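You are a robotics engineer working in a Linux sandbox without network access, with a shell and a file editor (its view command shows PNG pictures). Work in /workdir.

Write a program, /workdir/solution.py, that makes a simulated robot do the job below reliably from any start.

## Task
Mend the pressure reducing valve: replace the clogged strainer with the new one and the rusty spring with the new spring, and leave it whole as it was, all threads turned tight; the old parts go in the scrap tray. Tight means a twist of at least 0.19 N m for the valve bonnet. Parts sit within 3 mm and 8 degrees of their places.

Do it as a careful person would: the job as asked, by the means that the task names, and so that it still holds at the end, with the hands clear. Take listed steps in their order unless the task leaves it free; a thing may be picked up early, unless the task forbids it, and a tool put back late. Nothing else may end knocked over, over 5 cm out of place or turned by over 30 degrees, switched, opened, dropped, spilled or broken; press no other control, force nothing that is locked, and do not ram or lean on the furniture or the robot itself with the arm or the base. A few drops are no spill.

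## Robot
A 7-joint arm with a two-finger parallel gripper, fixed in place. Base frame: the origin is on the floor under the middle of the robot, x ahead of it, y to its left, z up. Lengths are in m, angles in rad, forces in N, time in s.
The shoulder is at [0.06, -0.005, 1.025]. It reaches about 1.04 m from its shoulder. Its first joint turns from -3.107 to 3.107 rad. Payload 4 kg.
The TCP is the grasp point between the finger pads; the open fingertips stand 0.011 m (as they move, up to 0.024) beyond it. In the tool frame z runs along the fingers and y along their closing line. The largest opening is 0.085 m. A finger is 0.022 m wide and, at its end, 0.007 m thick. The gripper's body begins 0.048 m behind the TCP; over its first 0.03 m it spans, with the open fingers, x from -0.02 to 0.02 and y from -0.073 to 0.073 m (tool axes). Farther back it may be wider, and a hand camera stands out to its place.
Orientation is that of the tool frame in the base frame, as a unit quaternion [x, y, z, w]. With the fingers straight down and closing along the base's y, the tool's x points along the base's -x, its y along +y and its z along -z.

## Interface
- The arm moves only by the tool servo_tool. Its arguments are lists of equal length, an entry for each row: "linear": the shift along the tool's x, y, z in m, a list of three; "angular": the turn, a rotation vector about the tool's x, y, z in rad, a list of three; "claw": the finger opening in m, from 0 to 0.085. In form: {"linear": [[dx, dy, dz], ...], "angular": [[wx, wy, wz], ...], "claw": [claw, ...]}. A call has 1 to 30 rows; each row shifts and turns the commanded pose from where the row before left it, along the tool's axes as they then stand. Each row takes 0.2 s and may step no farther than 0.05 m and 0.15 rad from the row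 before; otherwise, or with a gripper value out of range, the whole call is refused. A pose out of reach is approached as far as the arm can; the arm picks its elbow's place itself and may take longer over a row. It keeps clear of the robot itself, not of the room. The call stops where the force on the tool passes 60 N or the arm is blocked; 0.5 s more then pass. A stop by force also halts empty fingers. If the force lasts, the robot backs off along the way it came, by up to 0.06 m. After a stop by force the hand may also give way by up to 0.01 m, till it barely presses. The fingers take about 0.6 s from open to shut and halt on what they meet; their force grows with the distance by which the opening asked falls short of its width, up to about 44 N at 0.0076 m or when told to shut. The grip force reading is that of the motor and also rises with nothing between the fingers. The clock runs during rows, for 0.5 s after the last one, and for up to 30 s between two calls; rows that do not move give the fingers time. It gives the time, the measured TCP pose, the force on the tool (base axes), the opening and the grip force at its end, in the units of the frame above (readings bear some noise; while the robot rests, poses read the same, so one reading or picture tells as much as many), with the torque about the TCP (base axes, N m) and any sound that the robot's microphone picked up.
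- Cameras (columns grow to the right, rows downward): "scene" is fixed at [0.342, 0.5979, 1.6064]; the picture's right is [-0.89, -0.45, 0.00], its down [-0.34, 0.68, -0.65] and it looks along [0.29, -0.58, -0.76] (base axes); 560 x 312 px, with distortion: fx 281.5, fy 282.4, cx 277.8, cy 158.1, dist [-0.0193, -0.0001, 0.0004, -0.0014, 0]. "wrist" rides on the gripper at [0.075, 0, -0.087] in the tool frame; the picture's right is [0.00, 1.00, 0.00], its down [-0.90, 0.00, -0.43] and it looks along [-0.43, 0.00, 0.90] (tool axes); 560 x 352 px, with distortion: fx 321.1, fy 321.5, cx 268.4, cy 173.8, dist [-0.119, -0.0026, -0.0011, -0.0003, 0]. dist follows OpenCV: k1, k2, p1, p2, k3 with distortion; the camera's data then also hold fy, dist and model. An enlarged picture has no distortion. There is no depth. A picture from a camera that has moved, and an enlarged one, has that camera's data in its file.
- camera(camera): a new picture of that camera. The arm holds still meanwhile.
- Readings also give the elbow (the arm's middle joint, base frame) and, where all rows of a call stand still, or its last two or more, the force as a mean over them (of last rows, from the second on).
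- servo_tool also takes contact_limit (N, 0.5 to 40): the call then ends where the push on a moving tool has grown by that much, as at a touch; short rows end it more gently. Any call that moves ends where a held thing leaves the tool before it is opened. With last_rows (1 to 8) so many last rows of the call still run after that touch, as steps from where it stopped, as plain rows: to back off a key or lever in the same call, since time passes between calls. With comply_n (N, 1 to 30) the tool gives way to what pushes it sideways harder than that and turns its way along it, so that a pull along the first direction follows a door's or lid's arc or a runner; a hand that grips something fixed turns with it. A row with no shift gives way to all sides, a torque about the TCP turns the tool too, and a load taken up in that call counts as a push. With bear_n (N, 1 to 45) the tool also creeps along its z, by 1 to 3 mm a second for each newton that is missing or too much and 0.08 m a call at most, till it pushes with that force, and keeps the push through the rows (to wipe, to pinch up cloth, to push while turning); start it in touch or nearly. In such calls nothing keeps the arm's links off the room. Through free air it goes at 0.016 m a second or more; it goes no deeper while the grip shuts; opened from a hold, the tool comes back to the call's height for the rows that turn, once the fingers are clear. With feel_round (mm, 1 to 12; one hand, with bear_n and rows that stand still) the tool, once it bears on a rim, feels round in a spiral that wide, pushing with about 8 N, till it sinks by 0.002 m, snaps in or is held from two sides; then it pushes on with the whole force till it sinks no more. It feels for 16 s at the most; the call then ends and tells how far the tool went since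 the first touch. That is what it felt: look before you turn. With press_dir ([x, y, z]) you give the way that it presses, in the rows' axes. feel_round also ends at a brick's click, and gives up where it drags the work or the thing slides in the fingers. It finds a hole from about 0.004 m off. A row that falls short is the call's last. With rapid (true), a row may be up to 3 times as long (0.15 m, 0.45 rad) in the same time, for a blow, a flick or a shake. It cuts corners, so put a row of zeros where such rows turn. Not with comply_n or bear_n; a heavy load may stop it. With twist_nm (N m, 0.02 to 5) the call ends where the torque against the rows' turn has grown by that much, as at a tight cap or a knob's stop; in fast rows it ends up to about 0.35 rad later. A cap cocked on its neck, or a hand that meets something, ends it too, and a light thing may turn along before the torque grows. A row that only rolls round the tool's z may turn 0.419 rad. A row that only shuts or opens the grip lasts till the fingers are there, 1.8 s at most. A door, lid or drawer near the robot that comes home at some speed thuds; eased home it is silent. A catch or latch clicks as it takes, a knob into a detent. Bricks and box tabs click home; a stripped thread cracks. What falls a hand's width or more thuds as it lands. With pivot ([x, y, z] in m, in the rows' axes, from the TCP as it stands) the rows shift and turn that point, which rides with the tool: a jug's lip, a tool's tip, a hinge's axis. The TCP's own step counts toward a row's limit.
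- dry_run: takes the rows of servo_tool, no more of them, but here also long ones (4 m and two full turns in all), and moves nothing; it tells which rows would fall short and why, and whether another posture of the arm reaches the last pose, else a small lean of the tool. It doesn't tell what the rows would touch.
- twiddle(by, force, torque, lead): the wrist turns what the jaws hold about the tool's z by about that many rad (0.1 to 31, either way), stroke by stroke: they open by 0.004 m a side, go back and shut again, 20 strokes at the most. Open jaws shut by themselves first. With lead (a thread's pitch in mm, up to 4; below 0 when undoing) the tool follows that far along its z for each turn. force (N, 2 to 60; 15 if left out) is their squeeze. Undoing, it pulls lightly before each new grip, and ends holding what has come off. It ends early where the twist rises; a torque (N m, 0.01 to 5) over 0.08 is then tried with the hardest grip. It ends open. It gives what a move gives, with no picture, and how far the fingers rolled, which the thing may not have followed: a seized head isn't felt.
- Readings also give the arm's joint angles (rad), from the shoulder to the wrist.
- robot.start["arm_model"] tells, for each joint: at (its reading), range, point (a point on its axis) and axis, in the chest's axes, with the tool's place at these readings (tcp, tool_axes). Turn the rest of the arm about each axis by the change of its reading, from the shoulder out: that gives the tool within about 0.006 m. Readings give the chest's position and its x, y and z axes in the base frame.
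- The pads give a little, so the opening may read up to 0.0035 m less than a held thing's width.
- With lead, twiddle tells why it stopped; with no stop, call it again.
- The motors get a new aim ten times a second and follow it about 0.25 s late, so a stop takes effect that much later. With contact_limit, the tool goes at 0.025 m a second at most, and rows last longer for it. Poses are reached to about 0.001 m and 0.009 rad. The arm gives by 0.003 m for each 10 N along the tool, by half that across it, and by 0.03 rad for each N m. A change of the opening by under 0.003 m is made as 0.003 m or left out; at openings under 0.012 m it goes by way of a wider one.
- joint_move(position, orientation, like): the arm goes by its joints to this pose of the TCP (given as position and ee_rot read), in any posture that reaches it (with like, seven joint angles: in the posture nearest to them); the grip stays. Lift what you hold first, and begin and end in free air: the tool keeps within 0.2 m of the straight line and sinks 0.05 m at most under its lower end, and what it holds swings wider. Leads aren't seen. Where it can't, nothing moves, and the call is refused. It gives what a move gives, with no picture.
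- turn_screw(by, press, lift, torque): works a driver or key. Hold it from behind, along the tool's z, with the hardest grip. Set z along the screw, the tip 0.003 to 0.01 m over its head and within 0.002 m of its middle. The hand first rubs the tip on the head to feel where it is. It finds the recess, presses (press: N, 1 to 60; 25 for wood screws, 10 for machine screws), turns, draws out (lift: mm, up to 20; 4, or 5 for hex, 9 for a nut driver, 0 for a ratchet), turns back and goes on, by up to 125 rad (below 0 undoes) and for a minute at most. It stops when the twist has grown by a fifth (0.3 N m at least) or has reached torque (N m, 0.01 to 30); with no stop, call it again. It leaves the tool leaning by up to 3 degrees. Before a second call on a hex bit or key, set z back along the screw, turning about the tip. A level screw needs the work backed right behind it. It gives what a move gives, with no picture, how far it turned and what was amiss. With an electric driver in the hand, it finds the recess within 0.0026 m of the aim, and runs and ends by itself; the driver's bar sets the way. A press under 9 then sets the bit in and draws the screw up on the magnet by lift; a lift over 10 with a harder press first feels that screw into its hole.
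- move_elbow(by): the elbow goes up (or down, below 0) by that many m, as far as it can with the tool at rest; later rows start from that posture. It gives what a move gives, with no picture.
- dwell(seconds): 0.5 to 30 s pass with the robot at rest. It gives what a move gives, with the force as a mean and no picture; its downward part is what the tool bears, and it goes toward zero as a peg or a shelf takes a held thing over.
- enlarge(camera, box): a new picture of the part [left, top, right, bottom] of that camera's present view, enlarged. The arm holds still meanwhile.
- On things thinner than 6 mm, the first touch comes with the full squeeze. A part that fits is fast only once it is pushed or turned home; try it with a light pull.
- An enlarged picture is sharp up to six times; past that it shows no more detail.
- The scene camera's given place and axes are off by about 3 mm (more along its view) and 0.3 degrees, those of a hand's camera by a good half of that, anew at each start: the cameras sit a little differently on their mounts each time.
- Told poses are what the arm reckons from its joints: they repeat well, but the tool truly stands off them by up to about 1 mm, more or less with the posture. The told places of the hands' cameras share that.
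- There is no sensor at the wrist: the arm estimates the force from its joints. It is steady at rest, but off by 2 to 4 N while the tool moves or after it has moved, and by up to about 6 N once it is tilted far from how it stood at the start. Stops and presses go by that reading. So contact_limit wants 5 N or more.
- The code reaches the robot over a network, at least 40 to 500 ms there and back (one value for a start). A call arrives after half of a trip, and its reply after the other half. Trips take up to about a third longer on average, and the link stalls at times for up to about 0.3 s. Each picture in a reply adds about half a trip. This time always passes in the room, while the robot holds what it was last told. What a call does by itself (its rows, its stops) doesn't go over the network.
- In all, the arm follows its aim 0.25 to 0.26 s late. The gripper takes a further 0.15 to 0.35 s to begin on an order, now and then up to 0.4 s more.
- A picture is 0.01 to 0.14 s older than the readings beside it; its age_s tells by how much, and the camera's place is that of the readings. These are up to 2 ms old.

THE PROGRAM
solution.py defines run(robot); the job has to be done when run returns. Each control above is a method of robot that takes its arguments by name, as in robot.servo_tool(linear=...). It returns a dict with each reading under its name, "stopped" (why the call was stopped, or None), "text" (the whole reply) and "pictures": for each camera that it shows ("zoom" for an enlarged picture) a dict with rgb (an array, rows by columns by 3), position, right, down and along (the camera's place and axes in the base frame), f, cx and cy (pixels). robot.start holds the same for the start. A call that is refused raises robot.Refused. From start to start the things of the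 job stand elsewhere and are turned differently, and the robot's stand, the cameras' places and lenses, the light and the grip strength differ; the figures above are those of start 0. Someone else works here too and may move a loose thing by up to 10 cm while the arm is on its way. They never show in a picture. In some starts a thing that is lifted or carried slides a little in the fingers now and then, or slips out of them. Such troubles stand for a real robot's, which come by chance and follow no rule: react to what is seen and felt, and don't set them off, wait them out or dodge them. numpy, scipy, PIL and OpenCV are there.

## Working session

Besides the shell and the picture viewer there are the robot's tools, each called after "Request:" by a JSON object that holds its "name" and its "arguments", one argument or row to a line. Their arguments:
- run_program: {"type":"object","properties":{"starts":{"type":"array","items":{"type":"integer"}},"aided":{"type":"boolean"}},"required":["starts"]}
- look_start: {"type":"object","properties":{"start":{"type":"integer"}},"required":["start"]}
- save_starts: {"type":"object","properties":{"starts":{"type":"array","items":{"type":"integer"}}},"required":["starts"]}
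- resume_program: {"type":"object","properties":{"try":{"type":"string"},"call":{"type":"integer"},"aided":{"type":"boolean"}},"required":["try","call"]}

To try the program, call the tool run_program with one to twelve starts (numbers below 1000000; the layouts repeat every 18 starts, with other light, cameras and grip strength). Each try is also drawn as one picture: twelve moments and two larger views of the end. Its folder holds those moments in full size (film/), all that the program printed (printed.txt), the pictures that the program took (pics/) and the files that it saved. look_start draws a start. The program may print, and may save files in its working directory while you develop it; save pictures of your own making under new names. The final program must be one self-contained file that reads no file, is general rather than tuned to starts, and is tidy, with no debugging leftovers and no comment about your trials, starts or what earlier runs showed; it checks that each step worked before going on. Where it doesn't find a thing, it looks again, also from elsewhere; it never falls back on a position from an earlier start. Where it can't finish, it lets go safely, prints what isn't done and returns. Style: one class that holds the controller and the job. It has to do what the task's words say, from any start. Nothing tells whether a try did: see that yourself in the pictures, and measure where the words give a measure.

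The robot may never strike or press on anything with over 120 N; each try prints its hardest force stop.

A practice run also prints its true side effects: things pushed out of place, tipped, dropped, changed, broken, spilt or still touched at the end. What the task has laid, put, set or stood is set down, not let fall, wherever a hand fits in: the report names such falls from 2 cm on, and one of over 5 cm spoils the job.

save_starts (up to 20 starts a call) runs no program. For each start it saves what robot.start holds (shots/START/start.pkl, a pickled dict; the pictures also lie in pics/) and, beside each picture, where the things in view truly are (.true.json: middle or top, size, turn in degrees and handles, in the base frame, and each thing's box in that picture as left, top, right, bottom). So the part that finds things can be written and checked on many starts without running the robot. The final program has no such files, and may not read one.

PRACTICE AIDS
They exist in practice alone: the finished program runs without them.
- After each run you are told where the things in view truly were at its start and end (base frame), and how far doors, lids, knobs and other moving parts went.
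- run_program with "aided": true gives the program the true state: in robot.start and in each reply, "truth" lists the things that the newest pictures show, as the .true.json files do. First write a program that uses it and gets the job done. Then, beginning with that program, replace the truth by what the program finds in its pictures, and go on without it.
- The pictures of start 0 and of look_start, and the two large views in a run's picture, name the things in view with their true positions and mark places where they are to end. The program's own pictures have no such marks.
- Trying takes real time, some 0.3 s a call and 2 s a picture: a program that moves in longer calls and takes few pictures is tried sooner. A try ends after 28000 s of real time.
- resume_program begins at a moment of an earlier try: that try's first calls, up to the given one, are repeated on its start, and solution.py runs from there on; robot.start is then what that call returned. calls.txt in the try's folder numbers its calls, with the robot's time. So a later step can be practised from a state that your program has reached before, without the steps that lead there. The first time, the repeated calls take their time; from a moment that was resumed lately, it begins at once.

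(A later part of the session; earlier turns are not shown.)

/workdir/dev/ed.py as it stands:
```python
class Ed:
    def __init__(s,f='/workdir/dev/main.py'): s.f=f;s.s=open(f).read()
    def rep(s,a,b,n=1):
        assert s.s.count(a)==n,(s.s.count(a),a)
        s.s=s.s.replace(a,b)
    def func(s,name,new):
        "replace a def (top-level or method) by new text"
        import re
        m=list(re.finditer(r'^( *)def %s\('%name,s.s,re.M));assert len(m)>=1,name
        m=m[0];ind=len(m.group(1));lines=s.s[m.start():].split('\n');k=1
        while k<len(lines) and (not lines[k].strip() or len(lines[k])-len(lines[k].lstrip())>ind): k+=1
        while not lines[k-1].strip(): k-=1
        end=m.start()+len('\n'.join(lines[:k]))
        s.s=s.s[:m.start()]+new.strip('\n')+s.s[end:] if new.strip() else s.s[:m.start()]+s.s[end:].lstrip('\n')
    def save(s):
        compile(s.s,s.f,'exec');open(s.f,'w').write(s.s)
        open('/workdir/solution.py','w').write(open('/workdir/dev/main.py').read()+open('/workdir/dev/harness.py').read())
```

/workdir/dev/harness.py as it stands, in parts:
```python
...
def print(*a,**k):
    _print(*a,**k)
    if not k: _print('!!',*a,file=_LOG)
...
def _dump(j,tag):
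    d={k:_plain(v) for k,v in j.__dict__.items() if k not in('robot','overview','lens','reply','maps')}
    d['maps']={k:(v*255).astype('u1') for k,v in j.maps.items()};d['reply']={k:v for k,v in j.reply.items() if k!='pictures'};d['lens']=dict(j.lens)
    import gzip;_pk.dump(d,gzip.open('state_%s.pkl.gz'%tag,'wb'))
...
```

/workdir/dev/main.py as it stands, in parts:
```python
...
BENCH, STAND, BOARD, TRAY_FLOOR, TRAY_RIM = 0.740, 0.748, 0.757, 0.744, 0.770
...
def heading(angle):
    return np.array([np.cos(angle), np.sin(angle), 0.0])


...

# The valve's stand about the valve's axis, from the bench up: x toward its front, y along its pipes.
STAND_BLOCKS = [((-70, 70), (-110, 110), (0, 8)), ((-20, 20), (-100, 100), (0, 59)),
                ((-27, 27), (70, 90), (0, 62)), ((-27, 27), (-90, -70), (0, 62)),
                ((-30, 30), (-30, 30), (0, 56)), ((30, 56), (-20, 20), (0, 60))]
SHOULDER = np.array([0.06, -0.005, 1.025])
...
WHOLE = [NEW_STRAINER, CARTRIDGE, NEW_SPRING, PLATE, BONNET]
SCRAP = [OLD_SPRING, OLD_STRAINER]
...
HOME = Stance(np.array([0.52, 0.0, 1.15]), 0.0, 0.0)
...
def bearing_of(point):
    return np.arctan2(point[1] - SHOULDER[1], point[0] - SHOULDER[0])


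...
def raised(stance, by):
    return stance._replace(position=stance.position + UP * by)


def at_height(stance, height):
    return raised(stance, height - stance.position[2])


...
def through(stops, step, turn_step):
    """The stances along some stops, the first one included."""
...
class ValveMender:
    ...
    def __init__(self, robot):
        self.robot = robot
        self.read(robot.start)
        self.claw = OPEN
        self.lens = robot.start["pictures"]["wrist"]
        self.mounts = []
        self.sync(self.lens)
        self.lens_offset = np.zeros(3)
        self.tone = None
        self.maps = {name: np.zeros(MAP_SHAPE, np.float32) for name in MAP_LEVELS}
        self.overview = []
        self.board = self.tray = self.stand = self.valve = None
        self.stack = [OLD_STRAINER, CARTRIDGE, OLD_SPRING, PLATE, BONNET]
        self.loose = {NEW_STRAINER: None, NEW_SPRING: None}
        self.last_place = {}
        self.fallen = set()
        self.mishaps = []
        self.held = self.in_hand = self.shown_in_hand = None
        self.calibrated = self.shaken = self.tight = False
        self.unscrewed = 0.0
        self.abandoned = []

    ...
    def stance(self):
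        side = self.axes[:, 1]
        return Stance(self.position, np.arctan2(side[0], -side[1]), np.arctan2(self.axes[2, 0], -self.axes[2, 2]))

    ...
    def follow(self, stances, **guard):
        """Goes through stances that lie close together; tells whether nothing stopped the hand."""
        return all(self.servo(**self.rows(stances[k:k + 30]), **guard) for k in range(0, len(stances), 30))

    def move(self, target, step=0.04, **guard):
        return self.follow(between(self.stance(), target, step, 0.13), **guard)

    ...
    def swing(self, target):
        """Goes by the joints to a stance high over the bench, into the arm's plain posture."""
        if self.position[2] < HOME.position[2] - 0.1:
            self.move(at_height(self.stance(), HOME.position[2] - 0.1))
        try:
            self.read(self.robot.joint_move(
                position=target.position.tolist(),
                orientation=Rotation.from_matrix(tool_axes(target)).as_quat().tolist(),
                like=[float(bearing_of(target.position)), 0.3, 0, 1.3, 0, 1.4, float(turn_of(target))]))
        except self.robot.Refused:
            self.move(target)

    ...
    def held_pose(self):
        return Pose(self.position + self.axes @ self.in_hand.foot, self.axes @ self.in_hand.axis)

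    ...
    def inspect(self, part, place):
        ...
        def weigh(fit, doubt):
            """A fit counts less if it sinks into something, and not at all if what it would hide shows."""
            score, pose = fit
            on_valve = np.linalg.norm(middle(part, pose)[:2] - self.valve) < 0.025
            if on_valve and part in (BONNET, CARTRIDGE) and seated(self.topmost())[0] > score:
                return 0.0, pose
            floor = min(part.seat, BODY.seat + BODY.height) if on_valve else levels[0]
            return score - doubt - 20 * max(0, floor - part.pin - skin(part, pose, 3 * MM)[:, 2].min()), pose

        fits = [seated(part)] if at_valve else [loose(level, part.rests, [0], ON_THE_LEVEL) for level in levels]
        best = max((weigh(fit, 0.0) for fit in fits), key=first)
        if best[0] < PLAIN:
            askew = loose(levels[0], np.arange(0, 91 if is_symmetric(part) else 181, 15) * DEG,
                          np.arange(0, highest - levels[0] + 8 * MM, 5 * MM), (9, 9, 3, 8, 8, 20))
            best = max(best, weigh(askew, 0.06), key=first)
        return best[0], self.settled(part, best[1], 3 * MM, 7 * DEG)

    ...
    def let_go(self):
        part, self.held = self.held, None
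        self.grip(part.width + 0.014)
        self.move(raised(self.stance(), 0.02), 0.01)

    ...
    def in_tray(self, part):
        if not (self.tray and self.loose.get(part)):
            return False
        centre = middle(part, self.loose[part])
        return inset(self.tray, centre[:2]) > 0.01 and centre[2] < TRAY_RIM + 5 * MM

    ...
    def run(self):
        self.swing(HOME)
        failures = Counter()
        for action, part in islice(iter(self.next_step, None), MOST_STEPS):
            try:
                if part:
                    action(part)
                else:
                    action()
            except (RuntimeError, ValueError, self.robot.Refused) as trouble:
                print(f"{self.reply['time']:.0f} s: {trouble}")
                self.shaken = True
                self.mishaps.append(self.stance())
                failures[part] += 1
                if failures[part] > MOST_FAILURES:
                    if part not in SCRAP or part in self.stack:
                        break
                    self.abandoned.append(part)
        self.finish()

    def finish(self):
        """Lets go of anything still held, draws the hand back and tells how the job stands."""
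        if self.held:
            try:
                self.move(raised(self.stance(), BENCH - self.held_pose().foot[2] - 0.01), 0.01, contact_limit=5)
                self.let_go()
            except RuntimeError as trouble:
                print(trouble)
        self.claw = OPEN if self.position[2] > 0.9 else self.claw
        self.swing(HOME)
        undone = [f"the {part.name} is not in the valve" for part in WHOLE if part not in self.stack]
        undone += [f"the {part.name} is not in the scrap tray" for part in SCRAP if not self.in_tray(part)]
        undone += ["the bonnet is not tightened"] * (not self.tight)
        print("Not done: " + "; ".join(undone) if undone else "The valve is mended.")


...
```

```bash
cd /workdir; awk '/^#444/{f=1} f' runs/034_start9/log.txt | grep -v "survey\|candidates\|inspect: new str" | cut -c1-200 | sed -n 1,200p | grep -v "see_in\|plan_" | tail -52
```

```text
!! 1004 s: the new strainer does not sit in the valve
#527 t1004 recover
  #530 check_hold: at [562.8, -353.9, 802.4] tilt 0 err [0.8, 0.1, -0.6] truetilt 0
  #533 check_hold: at [544.8, -349.7, 801.6] tilt 0 err [0.8, 0.3, -0.4] truetilt 0
    #536 servo_tool stop: row 6: the force on the tool chang F [0.1, 0.0, 0.3] M [0.08, 0.02, -0.13] z 0.7928 ('foot est 739.9', [0.74, 0.794]) 
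  let_go at [543.5, -349.9, 766.9] tilt 0 err [0.5, 0.1, -0.1] truetilt 0 F [0.1, 0.0, 0.3]
  #540 watch: valve cartridge 0.86 at [544.7, -350.0, 767.0] tilt 0 err [1.7, 0.0, 0.0] truetilt 0
#551 t1038 find new strainer
#571 t1086 install valve cartridge
  #574 watch: valve cartridge 0.87 at [544.0, -349.6, 767.0] tilt 0 err [1.0, 0.4, 0.0] truetilt 0
  #576 watch: valve cartridge 0.86 at [543.7, -349.8, 767.0] tilt 0 err [0.7, 0.2, 0.0] truetilt 0
  #582 watch: new strainer 0.14 at [622.2, -211.2, 809.0] tilt 0 err [-259.8, -276.2, 790.0] truetilt 90
!! 1102 s: the new strainer does not sit in the valve
#582 t1102 recover
  #585 check_hold: at [570.9, -473.9, 802.4] tilt 0 err [-0.1, 0.1, -0.6] truetilt 0
    #588 servo_tool stop: row 8: the force on the tool chang F [-0.5, -1.9, -0.6] M [0.24, -0.24, 0.03] z 0.792 ('foot est 739.7', [0.74, 0.794]) 
  let_go at [571.6, -473.7, 766.7] tilt 0 err [0.6, 0.3, -0.3] truetilt 0 F [-0.5, -1.9, -0.6]
  #592 watch: valve cartridge 0.88 at [572.2, -473.5, 767.0] tilt 0 err [1.2, 0.5, -0.0] truetilt 0
    #593 short: from [571, -474, 839] h-43 l-0 to [571, -474, 1050] h-43 l-0 got [570, -473, 954] h-42 l0 q [-0.74, 1.21, 0.17, 0.06, -0.16, 1.87, 0.01]
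#603 t1136 find new strainer
#623 t1179 install valve cartridge
  #626 watch: valve cartridge 0.85 at [572.6, -472.9, 767.0] tilt 0 err [1.6, 1.1, -0.0] truetilt 0
  #628 watch: valve cartridge 0.87 at [571.0, -473.9, 767.0] tilt 0 err [0.0, 0.1, -0.0] truetilt 0
  #634 watch: new strainer 0.19 at [623.5, -209.6, 809.0] tilt 0 err [-258.5, -274.6, 790.0] truetilt 90
!! 1200 s: the new strainer does not sit in the valve
#634 t1200 recover
  #637 check_hold: at [564.7, -354.1, 802.1] tilt 0 err [1.7, -1.1, 0.1] truetilt 0
    #640 servo_tool stop: row 7: the force on the tool chang F [-0.4, -0.9, 0.6] M [0.23, -0.21, 0.01] z 0.792 ('foot est 739.6', [0.74, 0.794]) 
  let_go at [548.4, -350.3, 766.6] tilt 0 err [1.4, -1.3, -0.4] truetilt 0 F [-0.4, -0.9, 0.6]
  #644 watch: valve cartridge 0.88 at [547.7, -348.7, 767.0] tilt 0 err [0.7, 0.3, -0.0] truetilt 0
#655 t1234 find new strainer
#675 t1279 install valve cartridge
  #678 watch: valve cartridge 0.85 at [547.7, -348.4, 767.0] tilt 0 err [0.7, 0.6, 0.0] truetilt 0
  #680 watch: valve cartridge 0.86 at [547.5, -348.2, 767.0] tilt 0 err [0.5, 0.8, 0.0] truetilt 0
  #686 watch: new strainer 0.15 at [621.8, -211.3, 809.0] tilt 0 err [-260.2, -276.3, 790.0] truetilt 90
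!! 1296 s: the new strainer does not sit in the valve
    #687 servo_tool stop: row 5: the force on the tool chang F [-2.1, -1.3, 0.6] M [0.45, -0.4, 0.02] z 0.8613 ('foot est 810.2', [0.81, 0.864]) 
  let_go at [579.7, -196.8, 837.2] tilt 0 err [-0.3, 0.2, 0.2] truetilt 0 F [-2.1, -1.3, 0.6]
!! Not done: the new strainer is not in the valve; the valve cartridge is not in the valve; the new spring is not in the valve; the spring plate is not in the valve; the valve bonnet is not in the val
cpu 415.257460638
END new strainer [0.882, 0.065, 0.019] 90
END new spring [0.533, -0.055, 0.777] 0
END valve bonnet [0.616, -0.382, 0.794] 0
END spares board [0.627, 0.03, 0.748] 0
END reducing valve stand [0.615, -0.21, 0.775] 0
END scrap tray [0.63, 0.254, 0.755] 0
END reducing valve leaflet [0.901, 0.035, 0.873] 0
END valve cartridge [0.268, -0.02, 0.019] 78
END clogged strainer [0.644, 0.234, 0.761] 0
END spring plate [0.724, -0.242, 0.751] 0
END rusty spring [0.595, 0.221, 0.764] 0
END folded red t-shirt [0.664, -0.839, 0.769] 0
```

View /workdir/runs/034_start9/film.png

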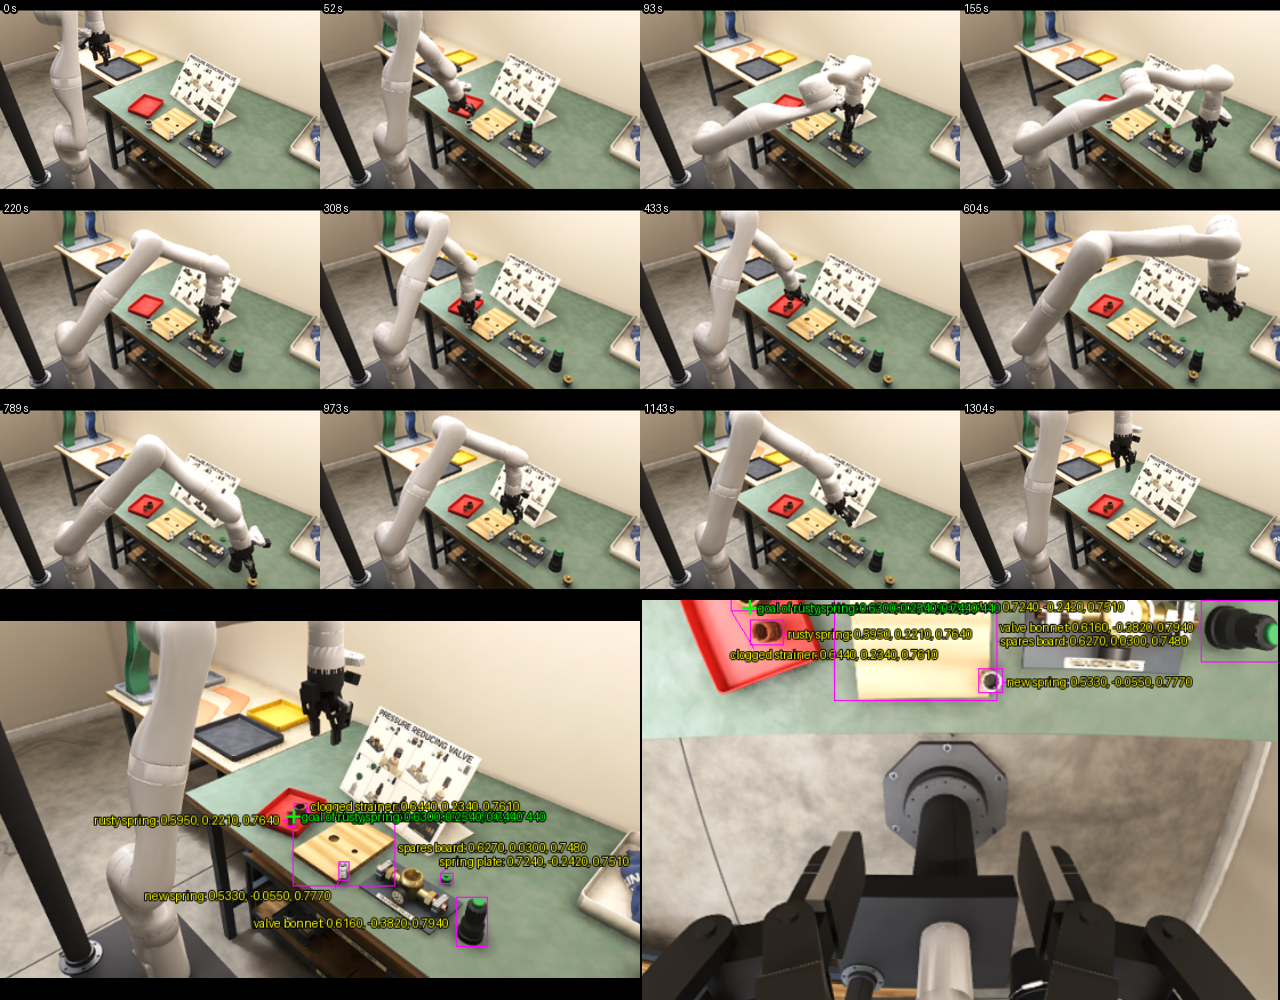

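```bash
cd /workdir/dev; python - <<'EOF'
from ed import Ed
e=Ed()
e.rep('''            self.move(at_height(self.stance(), HOME.position[2] - 0.1))
''','''            start, outward = self.stance(), heading(bearing_of(self.position))
            above = at_height(start, HOME.position[2] - 0.1)
            nearer = above.position - outward * max(0, (above.position - SHOULDER) @ outward - 0.62)
            self.follow(through([start, raised(start, 0.06), above._replace(position=nearer)], 0.04, 0.13)[1:])
''')
e.rep("best = max((weigh(fit, 0.0) for fit in fits), key=first)","best = max((weigh(fit, 0.08 * at_valve) for fit in fits), key=first)")
e.func('finish','''    def finish(self):
        """Sets down anything still held, draws the hand back and tells how the job stands."""
        for way in (self.set_down, self.lower_and_let_go):
            try:
                if self.held:
                    way()
            except self.troubles as trouble:
                print(trouble)
        self.swing(HOME)
        undone = [f"the {part.name} is not in the valve" for part in WHOLE if part not in self.stack]
        undone += [f"the {part.name} is not in the scrap tray" for part in SCRAP if not self.in_tray(part)]
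        undone += ["the bonnet is not tightened"] * (not self.tight)
        print("Not done: " + "; ".join(undone) if undone else "The valve is mended.")
''')
e.rep('''    # The valve

''','''    def lower_and_let_go(self):
        self.move(raised(self.stance(), BENCH - self.held_pose().foot[2] - 0.01), 0.01, contact_limit=5)
        self.let_go()

    # The valve

''')
e.rep("except (RuntimeError, ValueError, self.robot.Refused) as trouble:","except self.troubles as trouble:")
e.rep("        self.robot = robot\n","        self.robot = robot\n        self.troubles = (RuntimeError, ValueError, robot.Refused)\n")
e.save()
h=Ed('/workdir/dev/harness.py')
h.rep("SEED=2","SEED=3")
h.rep("if k not in('robot',","if k not in('robot','troubles',")
h.save()
EOF
```

```text
(no output)
```

Request:
{"name": "run_program", "arguments": {
  "starts": [0,2,3,5,7,8,13,15,16,17],
  "aided": true
}}

```text
start 0: the program ran to its end; ended at 640 s after 337 calls; force stops 0; side effects: none; picture: runs/035_start0/film.png
truly, at the start (base frame, m): new strainer middle [0.56, 0.128, 0.774], turned -139.0 degrees; new spring middle [0.624, 0.012, 0.777], turned 49.0 degrees; valve bonnet middle [0.665, -0.16, 0.853], turned -90.0 degrees; scrap top [0.665, 0.305, 0.744], turned -62.0 degrees
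truly, at the end (base frame, m): valve bonnet middle [0.665, -0.16, 0.853], turned -22.0 degrees; clogged strainer middle [0.68, 0.287, 0.761], turned -51.0 degrees; rusty spring middle [0.633, 0.262, 0.764], turned -47.0 degrees; scrap top [0.666, 0.305, 0.744], turned -62.0 degrees; spares board middle [0.656, 0.066, 0.748], turned -85.0 degrees; reducing valve stand middle [0.665, -0.16, 0.775], turned -90.0 degrees
INJECTED drop of valve bonnet at [1.6, -0.0, 92.1]
153 s: the valve bonnet slipped out of the fingers
INJECTED drop of valve cartridge at [-78.9, -148.3, 22.2]
386 s: the valve cartridge slipped out of the fingers
The bonnet was turned 4.02 times, up to 0.63 N m.
The valve is mended.

start 2: the program ran to its end; ended at 645 s after 380 calls; force stops 0; side effects: none; picture: runs/035_start2/film.png
truly, at the start (base frame, m): new strainer middle [0.533, 0.127, 0.774], turned 102.0 degrees; new spring middle [0.47, 0.041, 0.777], turned 146.0 degrees; valve bonnet middle [0.565, -0.16, 0.853], turned -90.0 degrees; scrap top [0.575, 0.308, 0.744], turned -69.0 degrees; scrap tray middle [0.575, 0.308, 0.755], turned -69.0 degrees; spares board middle [0.57, 0.091, 0.748], turned -87.0 degrees
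truly, at the end (base frame, m): valve bonnet middle [0.565, -0.16, 0.853], turned -155.0 degrees; clogged strainer middle [0.589, 0.299, 0.761], turned -30.0 degrees; rusty spring middle [0.54, 0.274, 0.764], turned -42.0 degrees; scrap top [0.575, 0.308, 0.744], turned -69.0 degrees; spares board middle [0.57, 0.091, 0.748], turned -87.0 degrees; reducing valve stand middle [0.565, -0.16, 0.775], turned -90.0 degrees
INJECTED drop of spring plate at [-1.5, -2.2, 153.9]
182 s: the spring plate slipped out of the fingers
INJECTED drop of clogged strainer at [-0.1, -0.2, 74.7]
301 s: the clogged strainer slipped out of the fingers
INJECTED drop of new spring at [-93.9, 189.7, 42.7]
441 s: the new spring slipped out of the fingers
The bonnet was turned 4.00 times, up to 1.30 N m.
The valve is mended.

start 3: the program ran to its end; ended at 555 s after 358 calls; force stops 0; side effects: none; picture: runs/035_start3/film.png
truly, at the start (base frame, m): new strainer middle [0.508, 0.126, 0.774], turned -105.0 degrees; new spring middle [0.504, 0.022, 0.752], turned -10.0 degrees; valve bonnet middle [0.615, -0.11, 0.853], turned -90.0 degrees; scrap top [0.584, 0.352, 0.744], turned -95.0 degrees; reducing valve stand middle [0.615, -0.11, 0.775], turned -90.0 degrees; spares board middle [0.606, 0.121, 0.748], turned -98.0 degrees
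truly, at the end (base frame, m): valve bonnet middle [0.615, -0.11, 0.853], turned -159.0 degrees; clogged strainer middle [0.568, 0.332, 0.761], turned -46.0 degrees; rusty spring middle [0.616, 0.326, 0.764], turned -48.0 degrees; scrap top [0.584, 0.352, 0.744], turned -95.0 degrees; reducing valve stand middle [0.615, -0.11, 0.775], turned -90.0 degrees; spares board middle [0.606, 0.121, 0.748], turned -98.0 degrees
286 s: the new spring is not where it was
INJECTED drop of spring plate at [1.1, -172.5, 29.1]
384 s: the spring plate slipped out of the fingers
The bonnet was turned 4.02 times, up to 0.58 N m.
The valve is mended.

start 5: the program ran to its end; ended at 628 s after 363 calls; force stops 0; side effects: none; picture: runs/035_start5/film.png
truly, at the start (base frame, m): new strainer middle [0.567, 0.134, 0.774], turned -82.0 degrees; new spring middle [0.505, 0.039, 0.777], turned 93.0 degrees; valve bonnet middle [0.615, -0.16, 0.853], turned -90.0 degrees; scrap top [0.621, 0.323, 0.744], turned -86.0 degrees
truly, at the end (base frame, m): valve bonnet middle [0.615, -0.16, 0.853], turned -20.0 degrees; clogged strainer middle [0.623, 0.298, 0.761], turned -46.0 degrees; rusty spring middle [0.571, 0.298, 0.764], turned -43.0 degrees; scrap top [0.621, 0.323, 0.744], turned -86.0 degrees; spares board middle [0.621, 0.08, 0.748], turned -96.0 degrees; reducing valve stand middle [0.615, -0.16, 0.775], turned -90.0 degrees
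INJECTED drop of valve bonnet at [-0.2, 0.1, 102.4]
146 s: the valve bonnet slipped out of the fingers
INJECTED drop of spring plate at [-0.2, -0.0, 155.1]
242 s: the spring plate slipped out of the fingers
INJECTED drop of spring plate at [-0.6, -1.0, 148.5]
280 s: the spring plate slipped out of the fingers
The bonnet was turned 4.04 times, up to 0.72 N m.
The valve is mended.

start 7: the program ran to its end; ended at 654 s after 373 calls; force stops 0; side effects: none; picture: runs/035_start7/film.png
truly, at the start (base frame, m): new strainer middle [0.633, -0.014, 0.774], turned 179.0 degrees; new spring middle [0.569, -0.076, 0.777], turned -38.0 degrees; valve bonnet middle [0.665, -0.26, 0.853], turned -90.0 degrees; scrap top [0.67, 0.197, 0.744], turned -68.0 degrees
truly, at the end (base frame, m): valve bonnet middle [0.665, -0.26, 0.853], turned -155.0 degrees; clogged strainer middle [0.68, 0.178, 0.761], turned -49.0 degrees; rusty spring middle [0.633, 0.158, 0.764], turned -55.0 degrees; scrap top [0.67, 0.197, 0.744], turned -68.0 degrees; spares board middle [0.686, -0.018, 0.748], turned -89.0 degrees
INJECTED drop of valve cartridge at [-101.6, -43.1, 29.2]
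289 s: the valve cartridge slipped out of the fingers
INJECTED drop of new spring at [-96.9, 183.5, 32.6]
374 s: the new spring slipped out of the fingers
The bonnet was turned 4.00 times, up to 0.76 N m.
The valve is mended.

start 8: the program ran to its end; ended at 647 s after 367 calls; force stops 0; side effects: none; picture: runs/035_start8/film.png
truly, at the start (base frame, m): new strainer middle [0.59, 0.108, 0.774], turned 41.0 degrees; new spring middle [0.631, -0.027, 0.777], turned 132.0 degrees; valve bonnet middle [0.665, -0.21, 0.853], turned -90.0 degrees; scrap top [0.64, 0.274, 0.744], turned -86.0 degrees
truly, at the end (base frame, m): valve bonnet middle [0.665, -0.21, 0.853], turned -22.0 degrees; clogged strainer middle [0.695, 0.254, 0.761], turned -49.0 degrees; rusty spring middle [0.655, 0.254, 0.764], turned -48.0 degrees; scrap top [0.64, 0.274, 0.744], turned -86.0 degrees; spares board middle [0.675, 0.025, 0.748], turned -90.0 degrees
INJECTED drop of valve bonnet at [-0.4, 1.1, 101.0]
148 s: the valve bonnet slipped out of the fingers
INJECTED drop of valve cartridge at [-1.3, -1.3, 83.4]
296 s: the valve cartridge slipped out of the fingers
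INJECTED drop of spring plate at [-76.8, -263.9, 21.4]
467 s: the spring plate slipped out of the fingers
The bonnet was turned 4.03 times, up to 0.53 N m.
The valve is mended.

start 13: the program ran to its end; ended at 784 s after 396 calls; force stops 0; side effects: none; picture: runs/035_start13/film.png
truly, at the start (base frame, m): new strainer middle [0.476, 0.104, 0.774], turned -11.0 degrees; new spring middle [0.415, 0.13, 0.777], turned -16.0 degrees; valve bonnet middle [0.515, -0.16, 0.853], turned -90.0 degrees; scrap top [0.471, 0.29, 0.744], turned -91.0 degrees; reducing valve stand middle [0.515, -0.16, 0.775], turned -90.0 degrees
truly, at the end (base frame, m): valve bonnet middle [0.515, -0.16, 0.853], turned -157.0 degrees; clogged strainer middle [0.464, 0.267, 0.761], turned -37.0 degrees; rusty spring middle [0.516, 0.266, 0.764], turned -41.0 degrees; scrap top [0.472, 0.29, 0.744], turned -91.0 degrees; spares board middle [0.523, 0.087, 0.748], turned -85.0 degrees; reducing valve stand middle [0.515, -0.16, 0.775], turned -90.0 degrees; reducing valve leaflet middle [0.796, 0.123, 0.873], turned -81.0 degrees
INJECTED drop of rusty spring at [0.7, -0.3, 120.3]
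227 s: the rusty spring slipped out of the fingers
379 s: the new strainer is not where it was
INJECTED drop of spring plate at [134.1, -108.5, 20.4]
527 s: the spring plate slipped out of the fingers
INJECTED drop of spring plate at [135.4, -106.8, 20.9]
587 s: the spring plate slipped out of the fingers
The bonnet was turned 4.00 times, up to 0.76 N m.
The valve is mended.

start 15: the program ran to its end; ended at 1079 s after 518 calls; force stops 0; side effects: none; picture: runs/035_start15/film.png
truly, at the start (base frame, m): new strainer middle [0.458, 0.153, 0.774], turned 150.0 degrees; new spring middle [0.482, 0.028, 0.752], turned 4.0 degrees; valve bonnet middle [0.515, -0.11, 0.853], turned -90.0 degrees; scrap top [0.474, 0.367, 0.744], turned -95.0 degrees; reducing valve stand middle [0.515, -0.11, 0.775], turned -90.0 degrees
truly, at the end (base frame, m): valve bonnet middle [0.515, -0.11, 0.853], turned -157.0 degrees; clogged strainer middle [0.46, 0.342, 0.761], turned -37.0 degrees; rusty spring middle [0.512, 0.342, 0.764], turned -38.0 degrees; scrap top [0.474, 0.367, 0.744], turned -95.0 degrees; reducing valve stand middle [0.515, -0.11, 0.775], turned -90.0 degrees; spares board middle [0.502, 0.137, 0.748], turned -93.0 degrees; reducing valve leaflet middle [0.809, 0.017, 0.873], turned -75.0 degrees
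286 s: the valve cartridge slipped out of the fingers
INJECTED drop of valve cartridge at [69.6, -351.3, 35.0]
559 s: the valve cartridge slipped out of the fingers
INJECTED drop of valve cartridge at [53.2, -353.4, 31.7]
631 s: the valve cartridge slipped out of the fingers
INJECTED drop of valve cartridge at [-39.8, -338.9, 20.9]
729 s: the valve cartridge slipped out of the fingers
780 s: the valve cartridge is not where it was
The bonnet was turned 4.01 times, up to 0.77 N m.
The valve is mended.

start 16: the program ran to its end; ended at 705 s after 355 calls; force stops 0; side effects: none; picture: runs/035_start16/film.png
truly, at the start (base frame, m): new strainer middle [0.567, 0.048, 0.774], turned 179.0 degrees; new spring middle [0.514, -0.001, 0.777], turned 14.0 degrees; valve bonnet middle [0.615, -0.21, 0.853], turned -90.0 degrees; scrap top [0.575, 0.271, 0.744], turned -86.0 degrees
truly, at the end (base frame, m): valve bonnet middle [0.615, -0.21, 0.853], turned -160.0 degrees; clogged strainer middle [0.628, 0.282, 0.761], turned -43.0 degrees; rusty spring middle [0.588, 0.25, 0.764], turned -44.0 degrees; scrap top [0.575, 0.271, 0.744], turned -86.0 degrees; spares board middle [0.614, 0.037, 0.748], turned -86.0 degrees
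INJECTED drop of spring plate at [-0.5, 0.2, 152.8]
192 s: the spring plate slipped out of the fingers
INJECTED drop of valve cartridge at [-0.8, 0.2, 89.3]
292 s: the valve cartridge slipped out of the fingers
INJECTED drop of valve cartridge at [104.6, 28.1, 31.4]
436 s: the valve cartridge slipped out of the fingers
The bonnet was turned 4.00 times, up to 0.74 N m.
The valve is mended.

start 17: the program ran to its end; ended at 629 s after 373 calls; force stops 0; side effects: none; picture: runs/035_start17/film.png
truly, at the start (base frame, m): new strainer middle [0.605, 0.07, 0.774], turned -179.0 degrees; new spring middle [0.669, 0.07, 0.777], turned -111.0 degrees; valve bonnet middle [0.715, -0.21, 0.853], turned -90.0 degrees; scrap top [0.683, 0.27, 0.744], turned -84.0 degrees; scrap tray middle [0.683, 0.27, 0.755], turned -84.0 degrees; spares board middle [0.72, 0.038, 0.748], turned -95.0 degrees
truly, at the end (base frame, m): valve bonnet middle [0.715, -0.21, 0.853], turned -156.0 degrees; clogged strainer middle [0.725, 0.25, 0.761], turned -52.0 degrees; rusty spring middle [0.676, 0.25, 0.764], turned -49.0 degrees; scrap top [0.683, 0.27, 0.744], turned -84.0 degrees; spares board middle [0.72, 0.038, 0.748], turned -95.0 degrees
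INJECTED drop of rusty spring at [-0.4, -1.0, 124.4]
203 s: the rusty spring slipped out of the fingers
INJECTED drop of spring plate at [-114.0, -36.3, 23.5]
413 s: the spring plate slipped out of the fingers
The bonnet was turned 4.00 times, up to 0.67 N m.
The valve is mended.
```

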